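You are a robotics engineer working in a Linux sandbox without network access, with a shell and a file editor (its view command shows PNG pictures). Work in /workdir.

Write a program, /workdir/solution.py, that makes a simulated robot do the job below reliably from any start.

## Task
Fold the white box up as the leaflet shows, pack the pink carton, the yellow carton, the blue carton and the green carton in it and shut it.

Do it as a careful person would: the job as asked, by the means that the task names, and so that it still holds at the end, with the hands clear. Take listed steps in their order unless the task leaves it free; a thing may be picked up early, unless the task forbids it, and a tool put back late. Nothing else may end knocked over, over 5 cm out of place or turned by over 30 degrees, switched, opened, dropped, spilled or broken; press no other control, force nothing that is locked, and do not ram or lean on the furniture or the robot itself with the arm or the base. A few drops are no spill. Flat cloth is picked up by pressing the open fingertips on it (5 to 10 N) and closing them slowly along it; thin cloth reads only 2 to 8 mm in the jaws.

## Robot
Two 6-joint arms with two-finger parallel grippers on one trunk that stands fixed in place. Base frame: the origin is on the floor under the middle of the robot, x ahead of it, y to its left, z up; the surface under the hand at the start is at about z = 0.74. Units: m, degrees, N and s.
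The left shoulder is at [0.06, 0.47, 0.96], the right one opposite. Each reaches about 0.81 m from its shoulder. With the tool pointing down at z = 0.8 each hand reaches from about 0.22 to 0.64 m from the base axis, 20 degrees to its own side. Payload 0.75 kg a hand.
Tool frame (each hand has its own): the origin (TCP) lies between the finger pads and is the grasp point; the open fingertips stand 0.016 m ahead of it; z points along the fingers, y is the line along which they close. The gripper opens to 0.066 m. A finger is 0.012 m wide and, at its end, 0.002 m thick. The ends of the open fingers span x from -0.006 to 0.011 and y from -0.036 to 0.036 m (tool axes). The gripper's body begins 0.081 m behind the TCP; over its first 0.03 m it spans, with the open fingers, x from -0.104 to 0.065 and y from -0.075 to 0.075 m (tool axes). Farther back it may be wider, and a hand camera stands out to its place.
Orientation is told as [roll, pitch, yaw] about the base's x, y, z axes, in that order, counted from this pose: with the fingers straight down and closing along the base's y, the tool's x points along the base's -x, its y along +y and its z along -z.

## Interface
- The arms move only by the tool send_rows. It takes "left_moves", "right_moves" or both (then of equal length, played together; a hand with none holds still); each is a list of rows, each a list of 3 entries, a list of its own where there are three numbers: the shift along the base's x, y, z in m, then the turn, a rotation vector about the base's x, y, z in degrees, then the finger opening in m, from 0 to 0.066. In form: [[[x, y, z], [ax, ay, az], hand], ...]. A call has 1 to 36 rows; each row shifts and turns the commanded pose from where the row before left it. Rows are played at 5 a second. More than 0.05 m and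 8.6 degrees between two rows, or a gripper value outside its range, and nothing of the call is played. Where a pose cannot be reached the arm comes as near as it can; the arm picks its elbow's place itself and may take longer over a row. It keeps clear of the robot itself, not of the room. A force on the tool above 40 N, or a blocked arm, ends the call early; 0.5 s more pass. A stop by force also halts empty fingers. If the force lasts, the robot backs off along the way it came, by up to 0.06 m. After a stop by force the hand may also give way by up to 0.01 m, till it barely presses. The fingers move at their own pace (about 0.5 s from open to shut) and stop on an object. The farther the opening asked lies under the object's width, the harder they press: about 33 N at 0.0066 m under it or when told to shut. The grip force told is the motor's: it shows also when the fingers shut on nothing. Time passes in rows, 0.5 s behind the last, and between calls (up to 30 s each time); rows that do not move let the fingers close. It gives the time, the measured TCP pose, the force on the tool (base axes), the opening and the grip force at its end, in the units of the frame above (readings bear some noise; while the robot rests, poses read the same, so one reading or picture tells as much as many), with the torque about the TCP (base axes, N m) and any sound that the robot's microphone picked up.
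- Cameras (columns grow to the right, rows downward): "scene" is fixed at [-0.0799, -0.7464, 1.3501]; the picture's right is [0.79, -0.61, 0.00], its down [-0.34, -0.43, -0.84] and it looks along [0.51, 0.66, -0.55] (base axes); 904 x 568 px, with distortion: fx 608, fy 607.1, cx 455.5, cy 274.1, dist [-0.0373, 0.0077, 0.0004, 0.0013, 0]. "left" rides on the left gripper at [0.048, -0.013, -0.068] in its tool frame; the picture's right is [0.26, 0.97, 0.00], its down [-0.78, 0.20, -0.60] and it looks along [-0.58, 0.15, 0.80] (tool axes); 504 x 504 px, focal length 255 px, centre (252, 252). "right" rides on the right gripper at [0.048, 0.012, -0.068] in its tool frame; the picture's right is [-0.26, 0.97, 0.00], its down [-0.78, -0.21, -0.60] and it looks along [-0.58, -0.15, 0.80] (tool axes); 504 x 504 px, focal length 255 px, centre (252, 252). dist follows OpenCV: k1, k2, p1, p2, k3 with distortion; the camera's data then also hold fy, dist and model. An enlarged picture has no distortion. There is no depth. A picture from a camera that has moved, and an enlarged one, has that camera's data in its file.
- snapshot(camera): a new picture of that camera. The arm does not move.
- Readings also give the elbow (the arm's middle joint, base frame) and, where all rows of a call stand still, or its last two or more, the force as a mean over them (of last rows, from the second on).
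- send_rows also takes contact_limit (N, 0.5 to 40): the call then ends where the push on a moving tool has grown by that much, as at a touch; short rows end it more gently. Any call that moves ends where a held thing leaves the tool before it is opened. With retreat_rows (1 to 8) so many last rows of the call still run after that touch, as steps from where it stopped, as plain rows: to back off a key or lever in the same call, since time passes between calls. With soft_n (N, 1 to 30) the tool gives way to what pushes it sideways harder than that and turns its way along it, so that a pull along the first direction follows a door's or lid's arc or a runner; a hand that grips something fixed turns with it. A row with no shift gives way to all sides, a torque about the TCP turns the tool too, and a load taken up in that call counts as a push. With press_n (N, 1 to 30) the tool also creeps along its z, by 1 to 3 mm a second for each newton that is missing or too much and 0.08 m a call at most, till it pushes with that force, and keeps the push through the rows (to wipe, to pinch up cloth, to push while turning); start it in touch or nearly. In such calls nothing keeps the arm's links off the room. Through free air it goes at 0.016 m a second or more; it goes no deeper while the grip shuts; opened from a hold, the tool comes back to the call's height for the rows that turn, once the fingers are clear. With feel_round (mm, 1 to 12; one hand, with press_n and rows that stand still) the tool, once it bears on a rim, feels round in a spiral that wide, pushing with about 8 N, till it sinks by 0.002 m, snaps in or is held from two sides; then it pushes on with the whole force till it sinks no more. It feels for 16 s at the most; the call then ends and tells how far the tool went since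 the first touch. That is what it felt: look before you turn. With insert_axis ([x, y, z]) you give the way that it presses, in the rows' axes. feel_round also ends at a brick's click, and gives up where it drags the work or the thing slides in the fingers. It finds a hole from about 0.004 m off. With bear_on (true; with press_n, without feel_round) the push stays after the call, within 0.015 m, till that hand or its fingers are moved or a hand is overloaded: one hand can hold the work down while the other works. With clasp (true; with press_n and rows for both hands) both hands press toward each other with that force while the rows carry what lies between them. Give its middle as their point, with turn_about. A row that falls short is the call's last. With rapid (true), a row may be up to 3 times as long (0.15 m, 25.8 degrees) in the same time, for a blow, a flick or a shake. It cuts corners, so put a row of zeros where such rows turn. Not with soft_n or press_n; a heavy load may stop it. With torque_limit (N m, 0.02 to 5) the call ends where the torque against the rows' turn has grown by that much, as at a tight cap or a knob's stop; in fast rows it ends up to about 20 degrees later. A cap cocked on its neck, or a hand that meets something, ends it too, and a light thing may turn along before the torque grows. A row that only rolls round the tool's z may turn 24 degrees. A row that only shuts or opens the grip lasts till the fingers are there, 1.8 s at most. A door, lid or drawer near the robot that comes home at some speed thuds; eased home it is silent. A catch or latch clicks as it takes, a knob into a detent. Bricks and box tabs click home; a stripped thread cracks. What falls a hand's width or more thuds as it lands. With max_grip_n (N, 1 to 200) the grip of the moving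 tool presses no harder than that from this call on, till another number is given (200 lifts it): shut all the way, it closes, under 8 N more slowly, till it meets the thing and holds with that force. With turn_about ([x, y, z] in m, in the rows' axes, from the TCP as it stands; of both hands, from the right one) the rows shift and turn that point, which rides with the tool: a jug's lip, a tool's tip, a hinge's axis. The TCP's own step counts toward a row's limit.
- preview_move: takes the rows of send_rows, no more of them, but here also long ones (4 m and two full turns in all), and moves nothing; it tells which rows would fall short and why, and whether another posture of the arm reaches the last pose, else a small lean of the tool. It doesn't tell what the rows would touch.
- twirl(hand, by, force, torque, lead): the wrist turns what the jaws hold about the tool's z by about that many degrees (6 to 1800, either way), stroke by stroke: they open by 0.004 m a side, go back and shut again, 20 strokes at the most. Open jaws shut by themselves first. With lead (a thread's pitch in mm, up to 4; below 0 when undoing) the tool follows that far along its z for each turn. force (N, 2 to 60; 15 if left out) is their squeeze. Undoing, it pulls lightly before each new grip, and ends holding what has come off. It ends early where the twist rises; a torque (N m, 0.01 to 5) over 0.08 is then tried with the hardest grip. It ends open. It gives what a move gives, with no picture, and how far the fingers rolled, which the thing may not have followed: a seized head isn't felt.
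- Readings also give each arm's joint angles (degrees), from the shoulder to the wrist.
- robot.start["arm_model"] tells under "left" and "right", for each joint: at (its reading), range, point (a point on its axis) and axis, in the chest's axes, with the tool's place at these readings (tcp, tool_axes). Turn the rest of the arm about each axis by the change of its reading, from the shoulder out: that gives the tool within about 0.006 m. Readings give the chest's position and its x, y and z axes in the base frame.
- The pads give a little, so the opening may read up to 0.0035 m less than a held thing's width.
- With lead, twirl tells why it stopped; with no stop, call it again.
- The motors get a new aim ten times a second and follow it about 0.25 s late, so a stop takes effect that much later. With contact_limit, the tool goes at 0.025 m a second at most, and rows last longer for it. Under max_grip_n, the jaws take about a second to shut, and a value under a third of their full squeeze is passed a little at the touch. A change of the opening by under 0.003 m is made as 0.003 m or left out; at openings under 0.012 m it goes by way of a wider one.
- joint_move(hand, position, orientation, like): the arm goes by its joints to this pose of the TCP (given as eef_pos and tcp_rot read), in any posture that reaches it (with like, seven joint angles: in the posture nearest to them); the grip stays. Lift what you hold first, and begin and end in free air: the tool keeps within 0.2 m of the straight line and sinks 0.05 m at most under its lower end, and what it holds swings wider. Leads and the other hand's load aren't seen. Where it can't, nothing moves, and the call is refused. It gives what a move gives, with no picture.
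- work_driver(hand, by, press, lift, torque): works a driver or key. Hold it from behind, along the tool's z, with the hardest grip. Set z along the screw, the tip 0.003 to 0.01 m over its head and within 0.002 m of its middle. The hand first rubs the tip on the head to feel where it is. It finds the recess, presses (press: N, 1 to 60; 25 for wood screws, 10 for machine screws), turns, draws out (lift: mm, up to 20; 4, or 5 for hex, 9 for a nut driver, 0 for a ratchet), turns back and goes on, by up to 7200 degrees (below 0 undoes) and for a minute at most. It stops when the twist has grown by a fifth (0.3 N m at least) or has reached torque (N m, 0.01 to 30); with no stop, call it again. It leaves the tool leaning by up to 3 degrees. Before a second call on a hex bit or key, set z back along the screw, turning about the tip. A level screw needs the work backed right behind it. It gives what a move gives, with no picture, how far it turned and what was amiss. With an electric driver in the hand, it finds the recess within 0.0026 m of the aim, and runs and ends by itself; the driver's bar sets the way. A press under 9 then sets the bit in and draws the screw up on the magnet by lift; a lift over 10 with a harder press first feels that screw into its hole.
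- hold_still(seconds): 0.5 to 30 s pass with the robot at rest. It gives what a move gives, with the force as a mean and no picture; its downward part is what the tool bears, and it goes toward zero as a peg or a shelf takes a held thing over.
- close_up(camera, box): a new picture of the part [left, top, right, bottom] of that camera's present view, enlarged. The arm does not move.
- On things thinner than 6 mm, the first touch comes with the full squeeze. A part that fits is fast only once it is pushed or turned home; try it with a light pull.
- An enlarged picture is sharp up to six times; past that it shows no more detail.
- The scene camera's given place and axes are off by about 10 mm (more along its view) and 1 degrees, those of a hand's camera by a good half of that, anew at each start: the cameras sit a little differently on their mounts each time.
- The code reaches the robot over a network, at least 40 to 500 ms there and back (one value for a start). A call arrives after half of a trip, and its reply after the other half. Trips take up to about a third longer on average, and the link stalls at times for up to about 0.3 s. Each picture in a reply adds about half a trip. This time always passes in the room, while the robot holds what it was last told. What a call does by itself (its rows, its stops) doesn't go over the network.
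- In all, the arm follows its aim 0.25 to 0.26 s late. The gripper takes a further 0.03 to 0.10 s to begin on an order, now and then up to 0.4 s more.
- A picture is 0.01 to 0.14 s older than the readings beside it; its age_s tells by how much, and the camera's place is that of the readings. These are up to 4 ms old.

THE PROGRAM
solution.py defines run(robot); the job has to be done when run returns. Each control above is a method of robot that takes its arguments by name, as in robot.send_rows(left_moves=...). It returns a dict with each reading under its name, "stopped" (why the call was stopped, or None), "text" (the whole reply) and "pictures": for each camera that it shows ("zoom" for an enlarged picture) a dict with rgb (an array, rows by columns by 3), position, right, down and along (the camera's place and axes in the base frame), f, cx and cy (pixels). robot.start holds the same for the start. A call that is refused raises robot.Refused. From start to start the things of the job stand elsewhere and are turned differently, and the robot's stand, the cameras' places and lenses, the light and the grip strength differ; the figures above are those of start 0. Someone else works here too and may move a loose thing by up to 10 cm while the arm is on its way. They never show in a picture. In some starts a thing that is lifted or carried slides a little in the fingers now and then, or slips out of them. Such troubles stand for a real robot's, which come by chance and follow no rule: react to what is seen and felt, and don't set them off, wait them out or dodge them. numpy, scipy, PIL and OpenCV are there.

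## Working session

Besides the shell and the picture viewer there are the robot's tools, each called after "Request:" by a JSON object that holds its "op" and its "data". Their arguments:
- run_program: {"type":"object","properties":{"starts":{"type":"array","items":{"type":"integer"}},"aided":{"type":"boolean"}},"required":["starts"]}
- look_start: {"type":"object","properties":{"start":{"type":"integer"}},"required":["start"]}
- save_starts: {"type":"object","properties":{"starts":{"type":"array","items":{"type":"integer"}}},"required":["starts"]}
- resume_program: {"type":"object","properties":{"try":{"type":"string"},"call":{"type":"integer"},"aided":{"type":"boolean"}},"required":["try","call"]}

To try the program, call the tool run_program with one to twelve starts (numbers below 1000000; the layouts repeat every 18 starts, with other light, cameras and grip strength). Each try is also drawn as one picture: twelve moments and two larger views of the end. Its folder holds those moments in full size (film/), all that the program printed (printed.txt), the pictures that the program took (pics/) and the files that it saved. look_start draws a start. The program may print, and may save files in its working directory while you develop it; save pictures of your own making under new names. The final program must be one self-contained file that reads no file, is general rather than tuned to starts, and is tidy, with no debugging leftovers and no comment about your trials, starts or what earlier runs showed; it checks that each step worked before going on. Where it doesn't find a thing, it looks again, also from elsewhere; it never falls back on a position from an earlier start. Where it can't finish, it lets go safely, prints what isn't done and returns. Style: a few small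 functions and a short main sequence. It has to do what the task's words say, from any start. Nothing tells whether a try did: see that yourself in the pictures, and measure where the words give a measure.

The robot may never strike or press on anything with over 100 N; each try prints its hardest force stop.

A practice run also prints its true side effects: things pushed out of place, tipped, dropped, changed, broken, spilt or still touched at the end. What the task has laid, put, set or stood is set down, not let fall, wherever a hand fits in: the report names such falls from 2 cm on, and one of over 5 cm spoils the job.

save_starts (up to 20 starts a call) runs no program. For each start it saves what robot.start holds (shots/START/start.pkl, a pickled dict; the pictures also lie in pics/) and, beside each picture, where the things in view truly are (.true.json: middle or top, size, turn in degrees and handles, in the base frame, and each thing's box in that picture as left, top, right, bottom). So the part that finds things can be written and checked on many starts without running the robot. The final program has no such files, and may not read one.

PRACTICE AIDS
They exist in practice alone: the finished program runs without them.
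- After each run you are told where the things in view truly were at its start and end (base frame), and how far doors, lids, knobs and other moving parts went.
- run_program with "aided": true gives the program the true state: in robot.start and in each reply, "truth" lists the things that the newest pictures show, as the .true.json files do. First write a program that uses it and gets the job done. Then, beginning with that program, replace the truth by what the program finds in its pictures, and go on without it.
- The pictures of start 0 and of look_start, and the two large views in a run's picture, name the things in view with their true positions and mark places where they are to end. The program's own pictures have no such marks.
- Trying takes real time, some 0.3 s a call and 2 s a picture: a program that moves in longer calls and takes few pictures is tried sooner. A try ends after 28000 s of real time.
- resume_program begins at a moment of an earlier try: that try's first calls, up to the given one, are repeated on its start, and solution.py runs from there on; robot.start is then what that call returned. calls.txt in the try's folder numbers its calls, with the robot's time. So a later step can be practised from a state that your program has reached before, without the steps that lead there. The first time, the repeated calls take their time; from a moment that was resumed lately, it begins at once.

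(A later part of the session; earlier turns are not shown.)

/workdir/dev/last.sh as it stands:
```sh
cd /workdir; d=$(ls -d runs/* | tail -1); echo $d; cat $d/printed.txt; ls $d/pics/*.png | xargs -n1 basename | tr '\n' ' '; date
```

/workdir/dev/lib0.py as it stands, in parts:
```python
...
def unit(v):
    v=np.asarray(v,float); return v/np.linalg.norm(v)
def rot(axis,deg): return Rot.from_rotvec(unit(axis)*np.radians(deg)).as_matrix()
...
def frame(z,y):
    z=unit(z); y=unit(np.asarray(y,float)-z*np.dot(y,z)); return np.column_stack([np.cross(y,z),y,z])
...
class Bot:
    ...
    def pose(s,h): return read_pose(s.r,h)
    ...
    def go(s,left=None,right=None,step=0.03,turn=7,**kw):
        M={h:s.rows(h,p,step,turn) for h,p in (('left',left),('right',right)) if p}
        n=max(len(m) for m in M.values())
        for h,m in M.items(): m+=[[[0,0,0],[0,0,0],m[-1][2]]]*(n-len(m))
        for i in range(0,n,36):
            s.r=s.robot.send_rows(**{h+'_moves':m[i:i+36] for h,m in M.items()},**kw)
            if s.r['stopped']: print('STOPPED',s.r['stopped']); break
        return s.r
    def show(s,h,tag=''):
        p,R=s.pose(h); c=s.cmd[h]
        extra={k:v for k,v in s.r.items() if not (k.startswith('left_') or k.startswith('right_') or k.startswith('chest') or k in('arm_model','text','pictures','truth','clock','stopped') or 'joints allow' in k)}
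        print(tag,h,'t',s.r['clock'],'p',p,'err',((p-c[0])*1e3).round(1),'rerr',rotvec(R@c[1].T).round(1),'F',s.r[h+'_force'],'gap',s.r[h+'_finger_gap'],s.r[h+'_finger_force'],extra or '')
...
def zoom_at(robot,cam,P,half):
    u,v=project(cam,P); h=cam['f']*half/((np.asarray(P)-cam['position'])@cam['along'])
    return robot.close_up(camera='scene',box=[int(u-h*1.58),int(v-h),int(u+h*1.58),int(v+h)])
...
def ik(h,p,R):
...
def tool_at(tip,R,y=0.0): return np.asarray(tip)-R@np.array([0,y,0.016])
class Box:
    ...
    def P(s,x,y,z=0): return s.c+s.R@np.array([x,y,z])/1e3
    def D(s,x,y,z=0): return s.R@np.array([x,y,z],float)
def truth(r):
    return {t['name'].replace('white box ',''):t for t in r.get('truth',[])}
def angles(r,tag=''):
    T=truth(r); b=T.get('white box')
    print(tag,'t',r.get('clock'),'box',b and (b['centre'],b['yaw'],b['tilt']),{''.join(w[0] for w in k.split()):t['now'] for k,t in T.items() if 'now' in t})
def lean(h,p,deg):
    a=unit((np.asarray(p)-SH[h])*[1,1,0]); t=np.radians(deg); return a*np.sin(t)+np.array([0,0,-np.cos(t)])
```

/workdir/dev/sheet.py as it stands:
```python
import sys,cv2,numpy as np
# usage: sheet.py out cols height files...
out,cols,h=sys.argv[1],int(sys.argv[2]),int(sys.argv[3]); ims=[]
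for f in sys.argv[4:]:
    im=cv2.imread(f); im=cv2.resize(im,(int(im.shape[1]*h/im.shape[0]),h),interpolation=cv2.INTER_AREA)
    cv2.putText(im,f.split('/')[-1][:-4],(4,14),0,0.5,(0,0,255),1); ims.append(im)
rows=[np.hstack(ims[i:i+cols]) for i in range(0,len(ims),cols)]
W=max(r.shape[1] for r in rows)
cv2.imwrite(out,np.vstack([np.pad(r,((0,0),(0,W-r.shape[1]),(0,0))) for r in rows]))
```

Request:
{"op": "run_program", "data": {"starts": [13], "aided": true}}

```text
start 13: the program ran to its end; ended at 16 s after 16 calls; force stops 0; side effects: none; picture: runs/005_start13/film.png
truly, at the start (base frame, m): white box middle [0.339, -0.235, 0.741], turned -179.0 degrees; pink carton middle [0.549, 0.082, 0.76], turned 29.0 degrees; white box inside top [0.339, -0.237, 0.743], turned -179.0 degrees; yellow carton middle [0.566, 0.164, 0.76], turned 19.0 degrees; blue carton middle [0.492, 0.205, 0.76], turned 22.0 degrees; green carton middle [0.509, 0.288, 0.76], turned 32.0 degrees; white box front wall middle [0.337, -0.127, 0.741], turned to -0.0 degrees (shut 90.0, open 0.0); white box wall top middle [0.337, -0.097, 0.741], turned to -0.0 degrees (shut 90.0, open 0.0); white box inner wall middle [0.337, -0.068, 0.741], turned to -0.0 degrees (shut 90.0, open 0.0); white box right front ear middle [0.214, -0.13, 0.741], turned to -0.0 degrees (shut 90.0, open 0.0); white box right side middle [0.216, -0.237, 0.741], turned to -0.0 degrees (shut 90.0, open 0.0); white box left front ear middle [0.46, -0.126, 0.741], turned to -0.0 degrees (shut 90.0, open 0.0); order board middle [0.533, 0.176, 0.744], turned 25.0 degrees; white box left side middle [0.462, -0.234, 0.741], turned to 0.0 degrees (shut 90.0, open 0.0); white box back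 wall middle [0.34, -0.344, 0.741], turned to -0.0 degrees (shut 90.0, open 0.0); white box right back ear middle [0.217, -0.345, 0.741], turned to 0.0 degrees (shut 90.0, open 0.0)
truly, at the end (base frame, m): white box middle [0.339, -0.235, 0.741], turned -179.0 degrees; pink carton middle [0.549, 0.082, 0.76], turned 29.0 degrees; white box inside top [0.339, -0.237, 0.743], turned -179.0 degrees; yellow carton middle [0.566, 0.164, 0.76], turned 19.0 degrees; blue carton middle [0.492, 0.205, 0.76], turned 22.0 degrees; green carton middle [0.509, 0.288, 0.76], turned 32.0 degrees; white box back wall middle [0.34, -0.344, 0.741], turned to -0.0 degrees (shut 90.0, open 0.0); white box front wall middle [0.337, -0.127, 0.741], turned to -0.0 degrees (shut 90.0, open 0.0); white box inner wall middle [0.337, -0.068, 0.741], turned to -0.0 degrees (shut 90.0, open 0.0); white box right side middle [0.216, -0.237, 0.741], turned to -0.0 degrees (shut 90.0, open 0.0); white box wall top middle [0.337, -0.097, 0.741], turned to -0.0 degrees (shut 90.0, open 0.0); white box left side middle [0.462, -0.234, 0.741], turned to 0.0 degrees (shut 90.0, open 0.0); white box right back ear middle [0.217, -0.345, 0.741], turned to 0.0 degrees (shut 90.0, open 0.0); white box right front ear middle [0.214, -0.13, 0.741], turned to -0.0 degrees (shut 90.0, open 0.0); white box left back ear middle [0.463, -0.341, 0.741], turned to 0.0 degrees (shut 90.0, open 0.0); white box left front ear middle [0.46, -0.126, 0.741], turned to -0.0 degrees (shut 90.0, open 0.0)
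truly, parts that move: white box front wall turns from 90 (shut) to 0 (open) degrees: -0 at the start, -0 to -0 on the way, -0 at the end; white box wall top turns from 90 (shut) to 0 (open) degrees: -0 at the start, -0 to -0 on the way, -0 at the end; white box inner wall turns from 90 (shut) to 0 (open) degrees: -0 at the start, -0 to -0 on the way, -0 at the end; white box right front ear turns from 90 (shut) to 0 (open) degrees: -0 at the start, -0 to -0 on the way, -0 at the end; white box right side turns from 90 (shut) to 0 (open) degrees: -0 at the start, -0 to -0 on the way, -0 at the end; white box left front ear turns from 90 (shut) to 0 (open) degrees: -0 at the start, -0 to -0 on the way, -0 at the end; white box left side turns from 90 (shut) to 0 (open) degrees: 0 at the start, 0 to 0 on the way, 0 at the end; white box back wall turns from 90 (shut) to 0 (open) degrees: -0 at the start, -0 to -0 on the way, -0 at the end
{'left hand out of reach, approached as far as the arm can': 'row 1 (row 1: joint 6 at its end (1 is at the shoulder); short by 0.007 m and 1.0 degrees)'}
-5 left t 10.9 p [ 0.3384 -0.0198  0.8548] err [ 3.   9.2 84.2] rerr [4.2 4.8 6.1] F [-1.2, 2.2, 0.5] gap 0.066 0.1 {'left hand out of reach, approached as far as the arm can': 'row 1 (row 1: joint 6 at its end (1 is at the shoulder); short by 0.007 m and 1.0 degrees)'}
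 t None box ([0.339, -0.235, 0.741], -179.0, 0) {'bw': -0.0, 'fw': -0.0, 'rs': -0.0, 'iw': -0.0, 'ls': 0.0, 'wt': -0.0, 'rbe': 0.0, 'rfe': -0.0, 'lbe': 0.0, 'lfe': -0.0}
-205 left t 11.9 p [ 0.3374 -0.0298  0.8569] err [ 1.8  9.2 84.3] rerr [4.2 4.9 6.1] F [-1.4, 2.5, 0.4] gap 0.066 0.1 
 t 11.9 box ([0.339, -0.235, 0.741], -179.0, 0) {'bw': -0.0, 'fw': -0.0, 'rs': -0.0, 'iw': -0.0, 'ls': 0.0, 'wt': -0.0, 'rbe': 0.0, 'rfe': -0.0, 'lbe': 0.0, 'lfe': -0.0}
-197 left t 12.8 p [ 0.3374 -0.0383  0.8565] err [ 1.7  8.7 83.9] rerr [4.3 4.9 6. ] F [-1.9, 1.5, 0.8] gap 0.066 0.0 
 t 12.8 box ([0.339, -0.235, 0.741], -179.0, 0) {'bw': -0.0, 'fw': -0.0, 'rs': -0.0, 'iw': -0.0, 'ls': 0.0, 'wt': -0.0, 'rbe': 0.0, 'rfe': -0.0, 'lbe': 0.0, 'lfe': -0.0}
-192 left t 13.6 p [ 0.3384 -0.0429  0.8561] err [ 2.6  9.1 83.5] rerr [4.3 4.8 6.1] F [-2.0, 2.5, 1.7] gap 0.066 0.0 
 t 13.6 box ([0.339, -0.235, 0.741], -179.0, 0) {'bw': -0.0, 'fw': -0.0, 'iw': -0.0, 'rs': -0.0, 'wt': -0.0, 'ls': 0.0, 'rbe': 0.0, 'rfe': -0.0, 'lbe': 0.0, 'lfe': -0.0}
-187 left t 14.4 p [ 0.3389 -0.0479  0.8563] err [ 3.   9.1 83.7] rerr [4.3 4.8 6.1] F [-2.1, 3.0, 0.4] gap 0.066 0.1 
 t 14.4 box ([0.339, -0.235, 0.741], -179.0, 0) {'bw': -0.0, 'fw': -0.0, 'iw': -0.0, 'rs': -0.0, 'wt': -0.0, 'ls': 0.0, 'rbe': 0.0, 'rfe': -0.0, 'lbe': 0.0, 'lfe': -0.0}
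-182 left t 15.2 p [ 0.3392 -0.0532  0.8563] err [ 3.2  8.8 83.7] rerr [4.3 4.8 6.2] F [-0.9, 3.9, 0.3] gap 0.066 0.0 
 t 15.2 box ([0.339, -0.235, 0.741], -179.0, 0) {'bw': -0.0, 'fw': -0.0, 'iw': -0.0, 'rs': -0.0, 'wt': -0.0, 'ls': 0.0, 'rbe': 0.0, 'rfe': -0.0, 'lbe': 0.0, 'lfe': -0.0}
-175 left t 16.1 p [ 0.3385 -0.06    0.8558] err [ 2.4  9.  83.2] rerr [4.3 4.8 6.1] F [-1.8, 2.7, 1.3] gap 0.066 0.2 
 t 16.1 box ([0.339, -0.235, 0.741], -179.0, 0) {'bw': -0.0, 'fw': -0.0, 'iw': -0.0, 'rs': -0.0, 'wt': -0.0, 'ls': 0.0, 'rbe': 0.0, 'rfe': -0.0, 'lbe': 0.0, 'lfe': -0.0}
 t None box ([0.339, -0.235, 0.741], -179.0, 0) {'bw': -0.0, 'fw': -0.0, 'iw': -0.0, 'rs': -0.0, 'wt': -0.0, 'ls': 0.0, 'rbe': 0.0, 'rfe': -0.0, 'lbe': 0.0, 'lfe': -0.0}
```

```bash
/workdir/dev/last.sh | head -24
```

```text
runs/005_start13
left (np.float64(0.4731718422304121), array([-41.5,  11.5,  88.6,  -0. ,  80.8, -41.4])) [41.5, 11.6, 0.0, 88.5, 0.0, 80.9, 41.4]
right (np.float64(0.48584867208024535), array([51.2, 12.1, 84.7, -0.1, 84. , 50.9])) [51.2, 12.3, 0.0, 84.6, 0.0, 84.1, 50.8]
(np.float64(0.2912437297489139), array([ 40.1,  21.2, 133.9,  -0. ,   4.9, -49.1]))
(np.float64(0.43525245865953344), array([ -50.4,   45.9,   99.5, -104.9,   29.6, -135.8]))
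(np.float64(0.43525245865953344), array([ -50.4,   45.9,   99.5, -104.9,   29.6,   44.2]))
 right t 5.8 p [ 0.3347 -0.2401  0.8212] err [-0.1 -1.6  6.2] rerr [0.4 0.9 0.2] F [0.8, -0.4, 0.8] gap 0.066 0.0 {'left hand out of reach, approached as far as the arm can': 'row 26 (row 26: joint 6 at its end (1 is at the shoulder); short by 0.01 m and 7.0 degrees)'}
 left t 5.8 p [ 0.3348 -0.0178  0.879 ] err [-0.6 11.2  3.4] rerr [2.4 4.2 5.9] F [-2.2, 2.8, 0.8] gap 0.066 0.0 {'left hand out of reach, approached as far as the arm can': 'row 26 (row 26: joint 6 at its end (1 is at the shoulder); short by 0.01 m and 7.0 degrees)'}
20 right t 6.8 p [ 0.335  -0.2396  0.8016] err [ 0.2 -1.1 26.6] rerr [0.4 0.8 0.2] F [1.1, 1.2, 0.6] gap 0.066 0.1 {'left hand out of reach, approached as far as the arm can': 'row 1 (row 1: joint 6 at its end (1 is at the shoulder); short by 0.018 m and 1.0 degrees)'}
25 left t 6.8 p [ 0.3351 -0.0188  0.8718] err [-0.3 10.2 71.2] rerr [2.8 4.5 5.6] F [-3.1, 2.1, 0.6] gap 0.066 0.1 {'left hand out of reach, approached as far as the arm can': 'row 1 (row 1: joint 6 at its end (1 is at the shoulder); short by 0.018 m and 1.0 degrees)'}
10 right t 7.6 p [ 0.3349 -0.2392  0.7918] err [ 0.1 -0.7 26.8] rerr [0.4 0.8 0.1] F [1.2, 1.1, 1.6] gap 0.066 0.1 
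15 left t 7.6 p [ 0.3373 -0.0194  0.8639] err [ 1.9  9.6 73.3] rerr [3.5 4.8 6.1] F [-1.8, 1.3, 0.9] gap 0.066 0.0 
5 right t 8.4 p [ 0.3347 -0.2392  0.7868] err [-0.1 -0.7 26.8] rerr [0.4 0.7 0.3] F [0.2, -0.2, 0.8] gap 0.066 0.1 {'left hand out of reach, approached as far as the arm can': 'row 1 (row 1: joint 6 at its end (1 is at the shoulder); short by 0.006 m and 1.0 degrees)'}
10 left t 8.4 p [ 0.3374 -0.0195  0.8639] err [ 2.   9.5 78.3] rerr [3.5 4.7 6.1] F [-0.3, 2.1, 0.2] gap 0.066 0.0 {'left hand out of reach, approached as far as the arm can': 'row 1 (row 1: joint 6 at its end (1 is at the shoulder); short by 0.006 m and 1.0 degrees)'}
0 right t 9.2 p [ 0.3343 -0.2391  0.7811] err [-0.5 -0.6 26.1] rerr [0.4 0.8 0.2] F [1.0, 0.1, 1.1] gap 0.066 0.0 
5 left t 9.2 p [ 0.3378 -0.0196  0.8596] err [ 2.4  9.4 79. ] rerr [3.5 4.7 6.1] F [-1.1, 2.0, 0.6] gap 0.066 0.0 
-5 right t 10.1 p [ 0.3345 -0.2392  0.7766] err [-0.3 -0.7 26.6] rerr [0.5 0.8 0.2] F [0.3, 0.1, 2.0] gap 0.066 0.1 
0 left t 10.1 p [ 0.3385 -0.0194  0.8548] err [ 3.1  9.6 79.2] rerr [4.2 4.8 6.2] F [-1.4, 2.6, 0.6] gap 0.066 0.0 
-10 right t 10.9 p [ 0.3342 -0.2391  0.7718] err [-0.6 -0.6 26.8] rerr [0.4 0.8 0.2] F [1.2, 1.3, 2.0] gap 0.066 0.0 {'left hand out of reach, approached as far as the arm can': 'row 1 (row 1: joint 6 at its end (1 is at the shoulder); short by 0.007 m and 1.0 degrees)'}
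-5 left t 10.9 p [ 0.3384 -0.0198  0.8548] err [ 3.   9.2 84.2] rerr [4.2 4.8 6.1] F [-1.2, 2.2, 0.5] gap 0.066 0.1 {'left hand out of reach, approached as far as the arm can': 'row 1 (row 1: joint 6 at its end (1 is at the shoulder); short by 0.007 m and 1.0 degrees)'}
 t None box ([0.339, -0.235, 0.741], -179.0, 0) {'bw': -0.0, 'fw': -0.0, 'rs': -0.0, 'iw': -0.0, 'ls': 0.0, 'wt': -0.0, 'rbe': 0.0, 'rfe': -0.0, 'lbe': 0.0, 'lfe': -0.0}
-205 left t 11.9 p [ 0.3374 -0.0298  0.8569] err [ 1.8  9.2 84.3] rerr [4.2 4.9 6.1] F [-1.4, 2.5, 0.4] gap 0.066 0.1 
 t 11.9 box ([0.339, -0.235, 0.741], -179.0, 0) {'bw': -0.0, 'fw': -0.0, 'rs': -0.0, 'iw': -0.0, 'ls': 0.0, 'wt': -0.0, 'rbe': 0.0, 'rfe': -0.0, 'lbe': 0.0, 'lfe': -0.0}
-197 left t 12.8 p [ 0.3374 -0.0383  0.8565] err [ 1.7  8.7 83.9] rerr [4.3 4.9 6. ] F [-1.9, 1.5, 0.8] gap 0.066 0.0 
```

```bash
cd /workdir; cat >> dev/lib0.py <<'EOF'
_log=open('log.txt','w')
_print=print
def print(*a):
    _print(*a,file=_log); _log.flush()
EOF
cat > dev/last.sh <<'EOF'
cd /workdir; d=$(ls -d runs/* | tail -1); echo $d; cat $(find $d -name log.txt); ls $d/pics/*.png | xargs -n1 basename | tr '\n' ' '; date
EOF
cat > dev/e2.py <<'EOF'
def run(robot):
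    b=Bot(robot); cam=robot.start['pictures']['scene']
    t=truth(robot.start)['white box']; B=Box(t['centre'],t['yaw'])
    z=lean('right',B.P(0,0),0); RH=frame(z,B.D(0,-1))
    a=np.radians(50); RL=frame(B.D(0,np.sin(a),-np.cos(a)),B.D(0,0,-1))
    b.go(right=[(tool_at(B.P(0,30,60),RH),RH,0.066)],left=[(tool_at(B.P(0,-215,100),RL,0.033),RL,0.066)])
    b.show('right'); b.show('left')
    for zz in (20,10,5,0,-5,-10):
        b.go(right=[(tool_at(B.P(0,30,zz),RH),RH,0.066)],left=[(tool_at(B.P(0,-215,zz+5),RL,0.033),RL,0.066)])
        b.show('right',zz); b.show('left',zz+5)
    angles(robot.snapshot(camera='left'))
    for y in (-205,-197,-192,-187,-182,-175):
        b.go(left=[(tool_at(B.P(0,y,-3),RL,0.033),RL,0.066)]); b.show('left',y); angles(b.r)
    angles(robot.snapshot(camera='left'))
    zoom_at(robot,cam,B.P(0,-130,20),0.1)
EOF
cat dev/lib0.py dev/e2.py > solution.py
```

```text
(no output)
```

Request:
{"op": "run_program", "data": {"starts": [13], "aided": true}}

```text
start 13: the program ran to its end; ended at 14 s after 16 calls; force stops 1, the hardest at 40 N; side effects: toy box is still touched; toy box inner is still touched; picture: runs/006_start13/film.png
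truly, at the start (base frame, m): white box middle [0.339, -0.235, 0.741], turned -179.0 degrees; pink carton middle [0.549, 0.082, 0.76], turned 29.0 degrees; white box inside top [0.339, -0.237, 0.743], turned -179.0 degrees; yellow carton middle [0.566, 0.164, 0.76], turned 19.0 degrees; blue carton middle [0.492, 0.205, 0.76], turned 22.0 degrees; green carton middle [0.509, 0.288, 0.76], turned 32.0 degrees; white box front wall middle [0.337, -0.127, 0.741], turned to -0.0 degrees (shut 90.0, open 0.0); white box wall top middle [0.337, -0.097, 0.741], turned to -0.0 degrees (shut 90.0, open 0.0); white box inner wall middle [0.337, -0.068, 0.741], turned to -0.0 degrees (shut 90.0, open 0.0); white box right front ear middle [0.214, -0.13, 0.741], turned to -0.0 degrees (shut 90.0, open 0.0); white box right side middle [0.216, -0.237, 0.741], turned to -0.0 degrees (shut 90.0, open 0.0); white box left front ear middle [0.46, -0.126, 0.741], turned to -0.0 degrees (shut 90.0, open 0.0); order board middle [0.533, 0.176, 0.744], turned 25.0 degrees; white box left side middle [0.462, -0.234, 0.741], turned to 0.0 degrees (shut 90.0, open 0.0); white box back wall middle [0.34, -0.344, 0.741], turned to -0.0 degrees (shut 90.0, open 0.0); white box right back ear middle [0.217, -0.345, 0.741], turned to 0.0 degrees (shut 90.0, open 0.0)
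truly, at the end (base frame, m): white box middle [0.339, -0.235, 0.741], turned -179.0 degrees; pink carton middle [0.549, 0.082, 0.76], turned 29.0 degrees; white box inside top [0.339, -0.237, 0.743], turned -179.0 degrees; yellow carton middle [0.566, 0.164, 0.76], turned 19.0 degrees; white box inner wall middle [0.337, -0.068, 0.742], turned to -0.0 degrees (shut 90.0, open 0.0); white box wall top middle [0.338, -0.097, 0.742], turned to -0.0 degrees (shut 90.0, open 0.0); white box back wall middle [0.341, -0.344, 0.741], turned to 0.0 degrees (shut 90.0, open 0.0); white box front wall middle [0.338, -0.127, 0.742], turned to 0.0 degrees (shut 90.0, open 0.0); white box right side middle [0.216, -0.237, 0.742], turned to 0.0 degrees (shut 90.0, open 0.0); white box left side middle [0.463, -0.234, 0.742], turned to 0.0 degrees (shut 90.0, open 0.0); white box left front ear middle [0.461, -0.126, 0.742], turned to -0.0 degrees (shut 90.0, open 0.0); white box right back ear middle [0.218, -0.345, 0.742], turned to 0.0 degrees (shut 90.0, open 0.0); white box left back ear middle [0.464, -0.341, 0.742], turned to 0.0 degrees (shut 90.0, open 0.0); white box right front ear middle [0.215, -0.129, 0.742], turned to 0.0 degrees (shut 90.0, open 0.0); white box lid middle [0.342, -0.447, 0.741], turned to -0.0 degrees (shut 90.0, open 0.0); white box right lid wing middle [0.23, -0.451, 0.741], turned to 0.0 degrees (shut 90.0, open 0.0)
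truly, parts that move: white box front wall turns from 90 (shut) to 0 (open) degrees: -0 at the start, -0 to -0 on the way, 0 at the end; white box wall top turns from 90 (shut) to 0 (open) degrees: -0 at the start, -0 to -0 on the way, -0 at the end; white box inner wall turns from 90 (shut) to 0 (open) degrees: -0 at the start, -0 to -0 on the way, -0 at the end; white box right front ear turns from 90 (shut) to 0 (open) degrees: -0 at the start, -0 to -0 on the way, 0 at the end; white box right side turns from 90 (shut) to 0 (open) degrees: -0 at the start, -0 to -0 on the way, 0 at the end; white box left front ear turns from 90 (shut) to 0 (open) degrees: -0 at the start, -0 to -0 on the way, -0 at the end; white box left side turns from 90 (shut) to 0 (open) degrees: 0 at the start, 0 to 0 on the way, 0 at the end; white box back wall turns from 90 (shut) to 0 (open) degrees: -0 at the start, -0 to -0 on the way, 0 at the end
```

```bash
/workdir/dev/last.sh
```

```text
runs/006_start13
 right t 2.4 p [ 0.3401 -0.2637  0.8226] err [0.6 1.3 6.6] rerr [ 0.7 -0.4  0. ] F [0.7, -0.1, 0.9] gap 0.066 0.0 
 left t 2.4 p [ 0.3334 -0.0246  0.874 ] err [-2.   4.4 -1.6] rerr [0.6 0.  0.3] F [-1.3, 2.2, 1.0] gap 0.066 0.0 
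20 right t 3.6 p [ 0.34   -0.264   0.7824] err [0.5 1.  6.4] rerr [ 0.7 -0.4  0. ] F [1.1, 1.3, 0.5] gap 0.066 0.1 
25 left t 3.6 p [ 0.3353 -0.0267  0.8024] err [-0.1  2.3  1.8] rerr [ 0.1 -0.1  0.6] F [-1.6, 0.3, 0.9] gap 0.066 0.1 
10 right t 4.5 p [ 0.3401 -0.2639  0.7729] err [0.6 1.1 6.9] rerr [ 0.7 -0.4  0. ] F [1.3, 1.1, 1.4] gap 0.066 0.1 
15 left t 4.5 p [ 0.3352 -0.0261  0.7907] err [-0.2  2.9  0.1] rerr [ 0.1 -0.2  0.8] F [-0.9, -0.1, 1.2] gap 0.066 0.0 
5 right t 5.3 p [ 0.3395 -0.2642  0.7673] err [-0.   0.8  6.3] rerr [ 0.7 -0.4  0. ] F [0.3, 1.5, 0.7] gap 0.066 0.0 
10 left t 5.3 p [ 0.3351 -0.0254  0.7857] err [-0.3  3.6  0.1] rerr [0.2 0.  0.9] F [-0.7, 1.2, 0.9] gap 0.066 0.1 
0 right t 6.1 p [ 0.3392 -0.2645  0.7625] err [-0.3  0.5  6.5] rerr [ 0.6 -0.3  0. ] F [0.2, 1.2, 1.6] gap 0.066 0.0 
5 left t 6.1 p [ 0.3346 -0.0247  0.7797] err [-0.8  4.3 -0.9] rerr [0.3 0.1 1. ] F [-2.2, 0.8, 2.4] gap 0.066 0.0 
-5 right t 7.0 p [ 0.3392 -0.265   0.7598] err [-0.3 -0.   8.8] rerr [ 0.6 -0.3 -0.1] F [-2.4, -1.3, 14.7] gap 0.066 0.1 
0 left t 7.0 p [ 0.3346 -0.0248  0.7769] err [-0.8  4.2  1.3] rerr [0.2 0.2 1. ] F [-2.6, 5.4, 5.3] gap 0.066 0.1 
-10 right t 7.8 p [ 0.3396 -0.2651  0.7596] err [ 0.1 -0.1 13.6] rerr [ 0.7 -0.3 -0.2] F [-7.1, -5.0, 31.3] gap 0.066 0.4 
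-5 left t 7.8 p [ 0.3357 -0.0249  0.7766] err [0.3 4.1 6. ] rerr [-0.2  0.7  1.5] F [-8.5, 13.6, 16.0] gap 0.0655 0.0 
 t None box ([0.339, -0.235, 0.741], -179.0, 0) {'iw': -0.0, 'bw': 0.0, 'wt': -0.0, 'fw': -0.0, 'rs': 0.0, 'ls': 0.0, 'rbe': 0.0, 'lbe': 0.0, 'lfe': -0.0, 'rfe': -0.0}
STOPPED stopped in row 1 (left hand): the force on the tool passed its limit at 40 N (the readings are from after the stop); the commanded pose is now the measured one
-205 left t 9.0 p [ 0.3379 -0.0277  0.7766] err [ 2.3 11.3  4. ] rerr [-0.3  1.3  2. ] F [-1.9, 1.5, 4.9] gap 0.0655 0.1 {'stops so far': '1, the hardest at 40 N', 'stopped in row 1 (left hand)': 'the force on the tool passed its limit at 40 N (the readings are from after the stop); the commanded pose is now the measured one'}
 t 9.0 box ([0.339, -0.235, 0.741], -179.0, 0) {'iw': -0.0, 'wt': -0.0, 'bw': 0.0, 'fw': 0.0, 'rs': 0.0, 'ls': 0.0, 'rbe': 0.0, 'lbe': 0.0, 'lfe': -0.0, 'rfe': 0.0}
-197 left t 9.8 p [ 0.3376 -0.0335  0.7791] err [ 1.9 13.5  6.5] rerr [-0.4  1.1  1.8] F [-1.3, 1.6, 1.6] gap 0.066 0.0 {'stops so far': '1, the hardest at 40 N'}
 t 9.8 box ([0.339, -0.235, 0.741], -179.0, 0) {'iw': -0.0, 'wt': -0.0, 'bw': 0.0, 'fw': 0.0, 'rs': 0.0, 'ls': 0.0, 'rbe': 0.0, 'lbe': 0.0, 'lfe': -0.0, 'rfe': 0.0}
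-192 left t 10.7 p [ 0.3373 -0.0384  0.7786] err [ 1.5 13.6  6. ] rerr [-0.4  1.1  1.7] F [-1.8, 2.6, 1.4] gap 0.066 0.1 {'stops so far': '1, the hardest at 40 N'}
 t 10.7 box ([0.339, -0.235, 0.741], -179.0, 0) {'iw': -0.0, 'wt': -0.0, 'bw': 0.0, 'fw': 0.0, 'rs': 0.0, 'ls': 0.0, 'rbe': 0.0, 'lbe': 0.0, 'lfe': -0.0, 'rfe': 0.0}
-187 left t 11.5 p [ 0.3374 -0.0439  0.7789] err [ 1.5 13.1  6.3] rerr [-0.4  1.1  1.7] F [-2.8, 1.9, 0.7] gap 0.066 0.1 {'stops so far': '1, the hardest at 40 N'}
 t 11.5 box ([0.339, -0.235, 0.741], -179.0, 0) {'iw': -0.0, 'wt': -0.0, 'bw': 0.0, 'fw': 0.0, 'rs': 0.0, 'ls': 0.0, 'rbe': 0.0, 'lbe': 0.0, 'lfe': -0.0, 'rfe': 0.0}
-182 left t 12.3 p [ 0.3377 -0.0486  0.7795] err [ 1.7 13.4  6.9] rerr [-0.4  1.   1.8] F [-1.2, 1.7, 1.3] gap 0.066 0.0 {'stops so far': '1, the hardest at 40 N'}
 t 12.3 box ([0.339, -0.235, 0.741], -179.0, 0) {'iw': -0.0, 'wt': -0.0, 'bw': 0.0, 'fw': 0.0, 'rs': 0.0, 'ls': 0.0, 'rbe': 0.0, 'lbe': 0.0, 'lfe': -0.0, 'rfe': 0.0}
-175 left t 13.2 p [ 0.3379 -0.0551  0.7783] err [ 1.8 13.9  5.7] rerr [-0.3  1.1  1.8] F [-2.7, 4.3, 2.7] gap 0.066 0.1 {'stops so far': '1, the hardest at 40 N'}
 t 13.2 box ([0.339, -0.235, 0.741], -179.0, 0) {'iw': -0.0, 'wt': -0.0, 'bw': 0.0, 'fw': 0.0, 'rs': 0.0, 'ls': 0.0, 'lfe': -0.0, 'rbe': 0.0, 'lbe': 0.0, 'rfe': 0.0}
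 t None box ([0.339, -0.235, 0.742], -179.0, 0) {'iw': -0.0, 'wt': -0.0, 'bw': 0.0, 'fw': -0.0, 'rs': 0.0, 'ls': 0.0, 'lfe': 0.0, 'rbe': 0.0, 'lbe': 0.0, 'rfe': 0.0}
000_left.png 000_right.png 000_scene.png 009_left.png 017_left.png 018_zoom.png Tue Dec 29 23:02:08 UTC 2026
```

```bash
cd /workdir; p=runs/006_start13/pics; python3 dev/sheet.py pics/s.png 3 450 $p/009_left.png $p/017_left.png $p/018_zoom.png
```

```text
(no output)
```

View /workdir/pics/s.png

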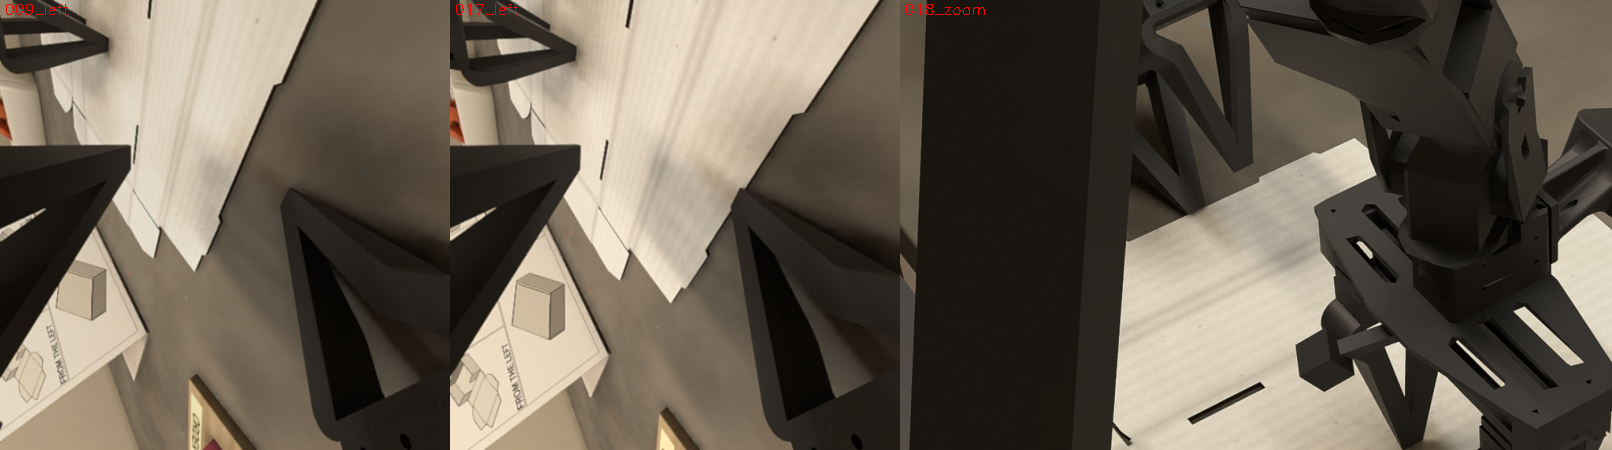

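```bash
cd /workdir; tail -4 runs/006_start13/calls.txt; cat > dev/e3.py <<'EOF'
def run(robot):
    b=Bot(robot)
    B=Box((0.339,-0.235),-179)
    def rel(d,tag=''):
        b.go(left=[(b.cmd['left'][0]+B.D(*d)/1e3,None,None)]); b.show('left',d); angles(b.r)
    rel((0,0,-1))
    for i in range(4): rel((0,2,0))
    for i in range(5): rel((0,0.5,3))
    angles(robot.snapshot(camera='left'))
    for i in range(3): rel((0,4,8))
    angles(robot.snapshot(camera='left'))
EOF
cat dev/lib0.py dev/e3.py > solution.py
```

```text
13 12.3 s send_rows
14 13.2 s send_rows
15 13.4 s snapshot
16 13.6 s close_up
```

Request:
{"op": "resume_program", "data": {"try": "006_start13", "call": 14, "aided": true}}

```text
start 13: the program ran to its end; ended at 24 s after 15 calls; force stops 1, the hardest at 40 N; side effects: toy box is still touched; picture: runs/007_start13/film.png
truly, at the start (base frame, m): white box middle [0.339, -0.235, 0.741], turned -179.0 degrees; pink carton middle [0.549, 0.082, 0.76], turned 29.0 degrees; white box inside top [0.339, -0.237, 0.743], turned -179.0 degrees; yellow carton middle [0.566, 0.164, 0.76], turned 19.0 degrees; blue carton middle [0.492, 0.205, 0.76], turned 22.0 degrees; green carton middle [0.509, 0.288, 0.76], turned 32.0 degrees; white box front wall middle [0.337, -0.127, 0.741], turned to -0.0 degrees (shut 90.0, open 0.0); white box wall top middle [0.337, -0.097, 0.741], turned to -0.0 degrees (shut 90.0, open 0.0); white box inner wall middle [0.337, -0.068, 0.741], turned to -0.0 degrees (shut 90.0, open 0.0); white box right front ear middle [0.214, -0.13, 0.741], turned to -0.0 degrees (shut 90.0, open 0.0); white box right side middle [0.216, -0.237, 0.741], turned to -0.0 degrees (shut 90.0, open 0.0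); white box left front ear middle [0.46, -0.126, 0.741], turned to -0.0 degrees (shut 90.0, open 0.0); order board middle [0.533, 0.176, 0.744], turned 25.0 degrees; white box left side middle [0.462, -0.234, 0.741], turned to 0.0 degrees (shut 90.0, open 0.0); white box back wall middle [0.34, -0.344, 0.741], turned to -0.0 degrees (shut 90.0, open 0.0); white box right back ear middle [0.217, -0.345, 0.741], turned to 0.0 degrees (shut 90.0, open 0.0)
truly, at the end (base frame, m): white box middle [0.34, -0.236, 0.741], turned -179.0 degrees; pink carton middle [0.549, 0.082, 0.76], turned 29.0 degrees; white box inside top [0.34, -0.238, 0.743], turned -179.0 degrees; yellow carton middle [0.566, 0.164, 0.76], turned 19.0 degrees; white box inner wall middle [0.338, -0.069, 0.742], turned to -0.0 degrees (shut 90.0, open 0.0); white box wall top middle [0.338, -0.098, 0.742], turned to 0.0 degrees (shut 90.0, open 0.0); white box front wall middle [0.339, -0.128, 0.742], turned to 0.0 degrees (shut 90.0, open 0.0); white box back wall middle [0.341, -0.345, 0.741], turned to 0.0 degrees (shut 90.0, open 0.0); white box right side middle [0.217, -0.238, 0.742], turned to 0.0 degrees (shut 90.0, open 0.0); white box left side middle [0.463, -0.235, 0.742], turned to 0.0 degrees (shut 90.0, open 0.0); white box left front ear middle [0.462, -0.128, 0.742], turned to 0.0 degrees (shut 90.0, open 0.0); white box right back ear middle [0.218, -0.345, 0.742], turned to 0.0 degrees (shut 90.0, open 0.0); white box left back ear middle [0.464, -0.343, 0.742], turned to 0.0 degrees (shut 90.0, open 0.0); white box lid middle [0.342, -0.448, 0.741], turned to -0.0 degrees (shut 90.0, open 0.0); white box right lid wing middle [0.23, -0.452, 0.742], turned to 0.0 degrees (shut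 90.0, open 0.0); white box left lid wing middle [0.455, -0.45, 0.742], turned to 0.0 degrees (shut 90.0, open 0.0)
truly, parts that move: white box front wall turns from 90 (shut) to 0 (open) degrees: -0 at the start, -0 to -0 on the way, 0 at the end; white box wall top turns from 90 (shut) to 0 (open) degrees: -0 at the start, -0 to -0 on the way, 0 at the end; white box inner wall turns from 90 (shut) to 0 (open) degrees: -0 at the start, -0 to -0 on the way, -0 at the end; white box right front ear turns from 90 (shut) to 0 (open) degrees: -0 at the start, -0 to -0 on the way, 0 at the end; white box right side turns from 90 (shut) to 0 (open) degrees: -0 at the start, -0 to -0 on the way, 0 at the end; white box left front ear turns from 90 (shut) to 0 (open) degrees: -0 at the start, -0 to -0 on the way, 0 at the end; white box left side turns from 90 (shut) to 0 (open) degrees: 0 at the start, 0 to 0 on the way, 0 at the end; white box back wall turns from 90 (shut) to 0 (open) degrees: -0 at the start, -0 to -0 on the way, 0 at the end
```

```bash
/workdir/dev/last.sh
```

```text
runs/007_start13
(0, 0, -1) left t 14.1 p [ 0.3386 -0.056   0.7786] err [ 0.7 -0.9  1.1] rerr [ 0.  -0.1 -0. ] F [-3.9, 4.4, 3.5] gap 0.066 0.1 {'stops so far': '1, the hardest at 40 N'}
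 t 14.1 box ([0.34, -0.236, 0.741], -179.0, 0) {'iw': -0.0, 'wt': -0.0, 'bw': 0.0, 'fw': 0.0, 'rs': 0.0, 'ls': 0.0, 'lfe': 0.0, 'rbe': 0.0, 'lbe': 0.0, 'rfe': 0.0}
(0, 2, 0) left t 14.9 p [ 0.3389 -0.0578  0.779 ] err [ 1.  -0.7  1.5] rerr [-0.2 -0.1  0. ] F [-1.3, 2.2, 1.9] gap 0.066 0.0 {'stops so far': '1, the hardest at 40 N'}
 t 14.9 box ([0.34, -0.237, 0.741], -179.0, 0) {'iw': -0.0, 'wt': -0.0, 'bw': 0.0, 'fw': 0.0, 'rs': 0.0, 'ls': 0.0, 'lfe': 0.0, 'rbe': 0.0, 'lbe': 0.0, 'rfe': 0.0}
(0, 2, 0) left t 15.7 p [ 0.3397 -0.06    0.7794] err [ 1.7 -0.9  1.9] rerr [-0.2 -0.   0.1] F [-0.9, 3.4, 2.2] gap 0.066 0.0 {'stops so far': '1, the hardest at 40 N'}
 t 15.7 box ([0.34, -0.237, 0.741], -179.0, 0) {'iw': -0.0, 'wt': -0.0, 'fw': 0.0, 'bw': 0.0, 'rs': 0.0, 'ls': 0.0, 'lfe': 0.0, 'rbe': 0.0, 'lbe': 0.0, 'rfe': 0.0}
(0, 2, 0) left t 16.6 p [ 0.34   -0.0613  0.7791] err [ 2.  -0.2  1.6] rerr [-0.2 -0.1  0.1] F [-1.5, 3.3, 2.6] gap 0.066 0.0 {'stops so far': '1, the hardest at 40 N'}
 t 16.6 box ([0.34, -0.237, 0.741], -179.0, 0) {'iw': -0.0, 'wt': 0.0, 'fw': 0.0, 'bw': 0.0, 'rs': 0.0, 'ls': 0.0, 'lfe': 0.0, 'rbe': 0.0, 'lbe': 0.0, 'rfe': 0.0}
(0, 2, 0) left t 17.4 p [ 0.3404 -0.0629  0.7792] err [2.4 0.2 1.7] rerr [-0.2 -0.1  0.1] F [-1.4, 3.1, 2.8] gap 0.066 0.1 {'stops so far': '1, the hardest at 40 N'}
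 t 17.4 box ([0.34, -0.237, 0.741], -179.0, 0) {'iw': -0.0, 'wt': 0.0, 'fw': -0.0, 'bw': 0.0, 'rs': 0.0, 'ls': 0.0, 'lfe': 0.0, 'rbe': 0.0, 'lbe': 0.0, 'rfe': 0.0}
(0, 0.5, 3) left t 18.2 p [ 0.3406 -0.063   0.779 ] err [ 2.6  0.6 -1.5] rerr [-0.  -0.   0.2] F [0.8, 2.1, 1.7] gap 0.0658 0.1 {'stops so far': '1, the hardest at 40 N'}
 t 18.2 box ([0.34, -0.237, 0.741], -179.0, 0) {'iw': -0.0, 'wt': 0.0, 'fw': -0.0, 'bw': 0.0, 'rs': 0.0, 'ls': 0.0, 'lfe': 0.0, 'rbe': 0.0, 'lbe': 0.0, 'rfe': 0.0}
(0, 0.5, 3) left t 19.1 p [ 0.3405 -0.063   0.779 ] err [ 2.4  1.1 -4.5] rerr [0.3 0.1 0.2] F [-0.5, 0.5, 1.5] gap 0.0658 0.1 {'stops so far': '1, the hardest at 40 N'}
 t 19.1 box ([0.34, -0.237, 0.741], -179.0, 0) {'iw': -0.0, 'wt': 0.0, 'fw': -0.0, 'bw': 0.0, 'rs': 0.0, 'ls': 0.0, 'lfe': 0.0, 'rbe': 0.0, 'lbe': 0.0, 'rfe': 0.0}
(0, 0.5, 3) left t 19.9 p [ 0.3404 -0.0629  0.7788] err [ 2.3  1.7 -7.7] rerr [0.5 0.3 0.2] F [0.3, -0.4, 0.7] gap 0.0658 0.1 {'stops so far': '1, the hardest at 40 N'}
 t 19.9 box ([0.34, -0.237, 0.741], -179.0, 0) {'iw': -0.0, 'wt': 0.0, 'fw': -0.0, 'bw': 0.0, 'rs': 0.0, 'ls': 0.0, 'lfe': 0.0, 'rbe': 0.0, 'lbe': 0.0, 'rfe': 0.0}
(0, 0.5, 3) left t 20.7 p [ 0.3402 -0.0627  0.7787] err [  2.1   2.4 -10.8] rerr [0.7 0.4 0.2] F [1.6, -0.1, -0.8] gap 0.0658 0.1 {'stops so far': '1, the hardest at 40 N'}
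 t 20.7 box ([0.34, -0.237, 0.741], -179.0, 0) {'iw': -0.0, 'wt': 0.0, 'fw': -0.0, 'bw': 0.0, 'rs': 0.0, 'ls': 0.0, 'lfe': 0.0, 'rbe': 0.0, 'lbe': 0.0, 'rfe': 0.0}
(0, 0.5, 3) left t 21.6 p [ 0.3395 -0.0626  0.7787] err [  1.4   3.  -13.8] rerr [1.  0.6 0.2] F [0.5, 0.5, -1.0] gap 0.066 0.0 {'stops so far': '1, the hardest at 40 N'}
 t 21.6 box ([0.34, -0.236, 0.741], -179.0, 0) {'iw': -0.0, 'wt': 0.0, 'fw': -0.0, 'bw': 0.0, 'rs': 0.0, 'ls': 0.0, 'lfe': 0.0, 'rbe': 0.0, 'lbe': 0.0, 'rfe': 0.0}
 t None box ([0.34, -0.236, 0.741], -179.0, 0) {'iw': -0.0, 'wt': 0.0, 'fw': -0.0, 'bw': 0.0, 'rs': 0.0, 'ls': 0.0, 'lfe': 0.0, 'rbe': 0.0, 'lbe': 0.0, 'rfe': 0.0}
(0, 4, 8) left t 22.6 p [ 0.335  -0.0662  0.7817] err [ -3.2   3.4 -18.8] rerr [ 1.4  1.1 -0. ] F [0.4, -0.6, -1.6] gap 0.066 0.0 {'stops so far': '1, the hardest at 40 N'}
 t 22.6 box ([0.34, -0.236, 0.741], -179.0, 0) {'iw': -0.0, 'wt': 0.0, 'fw': 0.0, 'bw': 0.0, 'rs': 0.0, 'ls': 0.0, 'lfe': 0.0, 'rfe': 0.0, 'rbe': 0.0, 'lbe': 0.0}
(0, 4, 8) left t 23.4 p [ 0.3362 -0.0696  0.7889] err [ -2.    4.  -19.6] rerr [ 1.4  1.1 -0. ] F [0.1, 0.2, -2.7] gap 0.066 0.2 {'stops so far': '1, the hardest at 40 N'}
 t 23.4 box ([0.34, -0.236, 0.741], -179.0, 0) {'iw': -0.0, 'wt': 0.0, 'fw': 0.0, 'bw': 0.0, 'rs': 0.0, 'ls': 0.0, 'lfe': 0.0, 'rbe': 0.0, 'lbe': 0.0, 'rfe': 0.0}
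(0, 4, 8) left t 24.2 p [ 0.3366 -0.0733  0.7963] err [ -1.7   4.3 -20.2] rerr [ 1.5  1.  -0. ] F [-1.2, -0.4, -2.6] gap 0.066 0.1 {'stops so far': '1, the hardest at 40 N'}
 t 24.2 box ([0.34, -0.236, 0.741], -179.0, 0) {'iw': -0.0, 'wt': 0.0, 'fw': 0.0, 'bw': 0.0, 'rs': 0.0, 'ls': 0.0, 'lfe': 0.0, 'rbe': 0.0, 'lbe': 0.0, 'rfe': 0.0}
 t None box ([0.34, -0.236, 0.741], -179.0, 0) {'iw': -0.0, 'wt': 0.0, 'fw': 0.0, 'bw': 0.0, 'rs': 0.0, 'ls': 0.0, 'lfe': 0.0, 'rbe': 0.0, 'lbe': 0.0, 'rfe': 0.0}
030_left.png 034_left.png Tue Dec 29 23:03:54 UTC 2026
```

```bash
cd /workdir; cat > dev/e4.py <<'EOF'
def run(robot):
    b=Bot(robot); rng=np.random.default_rng(1); L=[]
    base={}
    def rec():
        L.append({h:(b.cmd[h][0].copy(),b.cmd[h][1].copy(),*b.pose(h),b.r[h+'_joint angles'],b.r[h+'_force'],b.r[h+'_moment']) for h in ('left','right')}|{'text':b.r['text']})
    rec()
    for k in range(8):
        tgt={}
        for h,sg in (('left',1),('right',-1)):
            while True:
                p=np.array([rng.uniform(0.28,0.45),sg*rng.uniform(0.13,0.3) if k%2 else (rng.uniform(-0.12,0.1) if h=='left' else rng.uniform(-0.45,-0.38)),rng.uniform(0.84,0.9)])
                z=lean(h,p,rng.uniform(0,25)); R=rot(z,rng.uniform(-40,40))@frame(z,[0,1,0])
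                d,q=ik(h,p,R)
                if d<0.56 and q[4]>20: break
            tgt[h]=(p,R)
        b.go(**{h:[(p,R,None)] for h,(p,R) in tgt.items()}); rec()
        for j in range(5):
            d=unit(rng.normal(size=3))*0.006; w=rot(rng.normal(size=3),rng.choice([0.01,1.0]))
            for i in range(4):
                b.go(**{h:[(b.cmd[h][0]+d,w@b.cmd[h][1],None)] for h in tgt}); rec()
    pickle.dump(L,open('arm.pkl','wb'))
EOF
cat dev/lib0.py dev/e4.py > solution.py
```

```text
(no output)
```

Request:
{"op": "run_program", "data": {"starts": [13]}}

```text
start 13: the program ran to its end; ended at 154 s after 168 calls; force stops 0; side effects: none; picture: runs/008_start13/film.png
truly, at the start (base frame, m): white box middle [0.339, -0.235, 0.741], turned -179.0 degrees; pink carton middle [0.549, 0.082, 0.76], turned 29.0 degrees; white box inside top [0.339, -0.237, 0.743], turned -179.0 degrees; yellow carton middle [0.566, 0.164, 0.76], turned 19.0 degrees; blue carton middle [0.492, 0.205, 0.76], turned 22.0 degrees; green carton middle [0.509, 0.288, 0.76], turned 32.0 degrees; white box front wall middle [0.337, -0.127, 0.741], turned to -0.0 degrees (shut 90.0, open 0.0); white box wall top middle [0.337, -0.097, 0.741], turned to -0.0 degrees (shut 90.0, open 0.0); white box inner wall middle [0.337, -0.068, 0.741], turned to -0.0 degrees (shut 90.0, open 0.0); white box right front ear middle [0.214, -0.13, 0.741], turned to -0.0 degrees (shut 90.0, open 0.0); white box right side middle [0.216, -0.237, 0.741], turned to -0.0 degrees (shut 90.0, open 0.0); white box left front ear middle [0.46, -0.126, 0.741], turned to -0.0 degrees (shut 90.0, open 0.0); order board middle [0.533, 0.176, 0.744], turned 25.0 degrees;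 white box left side middle [0.462, -0.234, 0.741], turned to 0.0 degrees (shut 90.0, open 0.0); white box back wall middle [0.34, -0.344, 0.741], turned to -0.0 degrees (shut 90.0, open 0.0); white box right back ear middle [0.217, -0.345, 0.741], turned to 0.0 degrees (shut 90.0, open 0.0)
truly, at the end (base frame, m): white box middle [0.339, -0.235, 0.741], turned -179.0 degrees; pink carton middle [0.549, 0.082, 0.76], turned 29.0 degrees; white box inside top [0.339, -0.237, 0.743], turned -179.0 degrees; yellow carton middle [0.566, 0.164, 0.76], turned 19.0 degrees; blue carton middle [0.492, 0.205, 0.76], turned 22.0 degrees; green carton middle [0.509, 0.288, 0.76], turned 32.0 degrees; white box right back ear middle [0.217, -0.345, 0.741], turned to 0.0 degrees (shut 90.0, open 0.0); white box back wall middle [0.34, -0.344, 0.741], turned to -0.0 degrees (shut 90.0, open 0.0); white box right lid wing middle [0.229, -0.452, 0.741], turned to 0.0 degrees (shut 90.0, open 0.0); white box right side middle [0.216, -0.237, 0.741], turned to -0.0 degrees (shut 90.0, open 0.0); white box lid middle [0.342, -0.447, 0.741], turned to 0.0 degrees (shut 90.0, open 0.0); order board middle [0.533, 0.176, 0.744], turned 25.0 degrees; white box left back ear middle [0.463, -0.341, 0.741], turned to 0.0 degrees (shut 90.0, open 0.0); white box left lid wing middle [0.454, -0.449, 0.741], turned to 0.0 degrees (shut 90.0, open 0.0); white box lid flap middle [0.343, -0.545, 0.741], turned to 0.0 degrees (shut 90.0, open 0.0); white box right front ear middle [0.214, -0.13, 0.741], turned to -0.0 degrees (shut 90.0, open 0.0)
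truly, parts that move: white box front wall turns from 90 (shut) to 0 (open) degrees: -0 at the start, -0 to -0 on the way, -0 at the end; white box wall top turns from 90 (shut) to 0 (open) degrees: -0 at the start, -0 to -0 on the way, -0 at the end; white box inner wall turns from 90 (shut) to 0 (open) degrees: -0 at the start, -0 to -0 on the way, -0 at the end; white box right front ear turns from 90 (shut) to 0 (open) degrees: -0 at the start, -0 to -0 on the way, -0 at the end; white box right side turns from 90 (shut) to 0 (open) degrees: -0 at the start, -0 to -0 on the way, -0 at the end; white box left front ear turns from 90 (shut) to 0 (open) degrees: -0 at the start, -0 to -0 on the way, -0 at the end; white box left side turns from 90 (shut) to 0 (open) degrees: 0 at the start, 0 to 0 on the way, 0 at the end; white box back wall turns from 90 (shut) to 0 (open) degrees: -0 at the start, -0 to -0 on the way, -0 at the end
```

```bash
/workdir/dev/last.sh
```

```text
runs/008_start13
000_left.png 000_right.png 000_scene.png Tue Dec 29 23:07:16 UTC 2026
```

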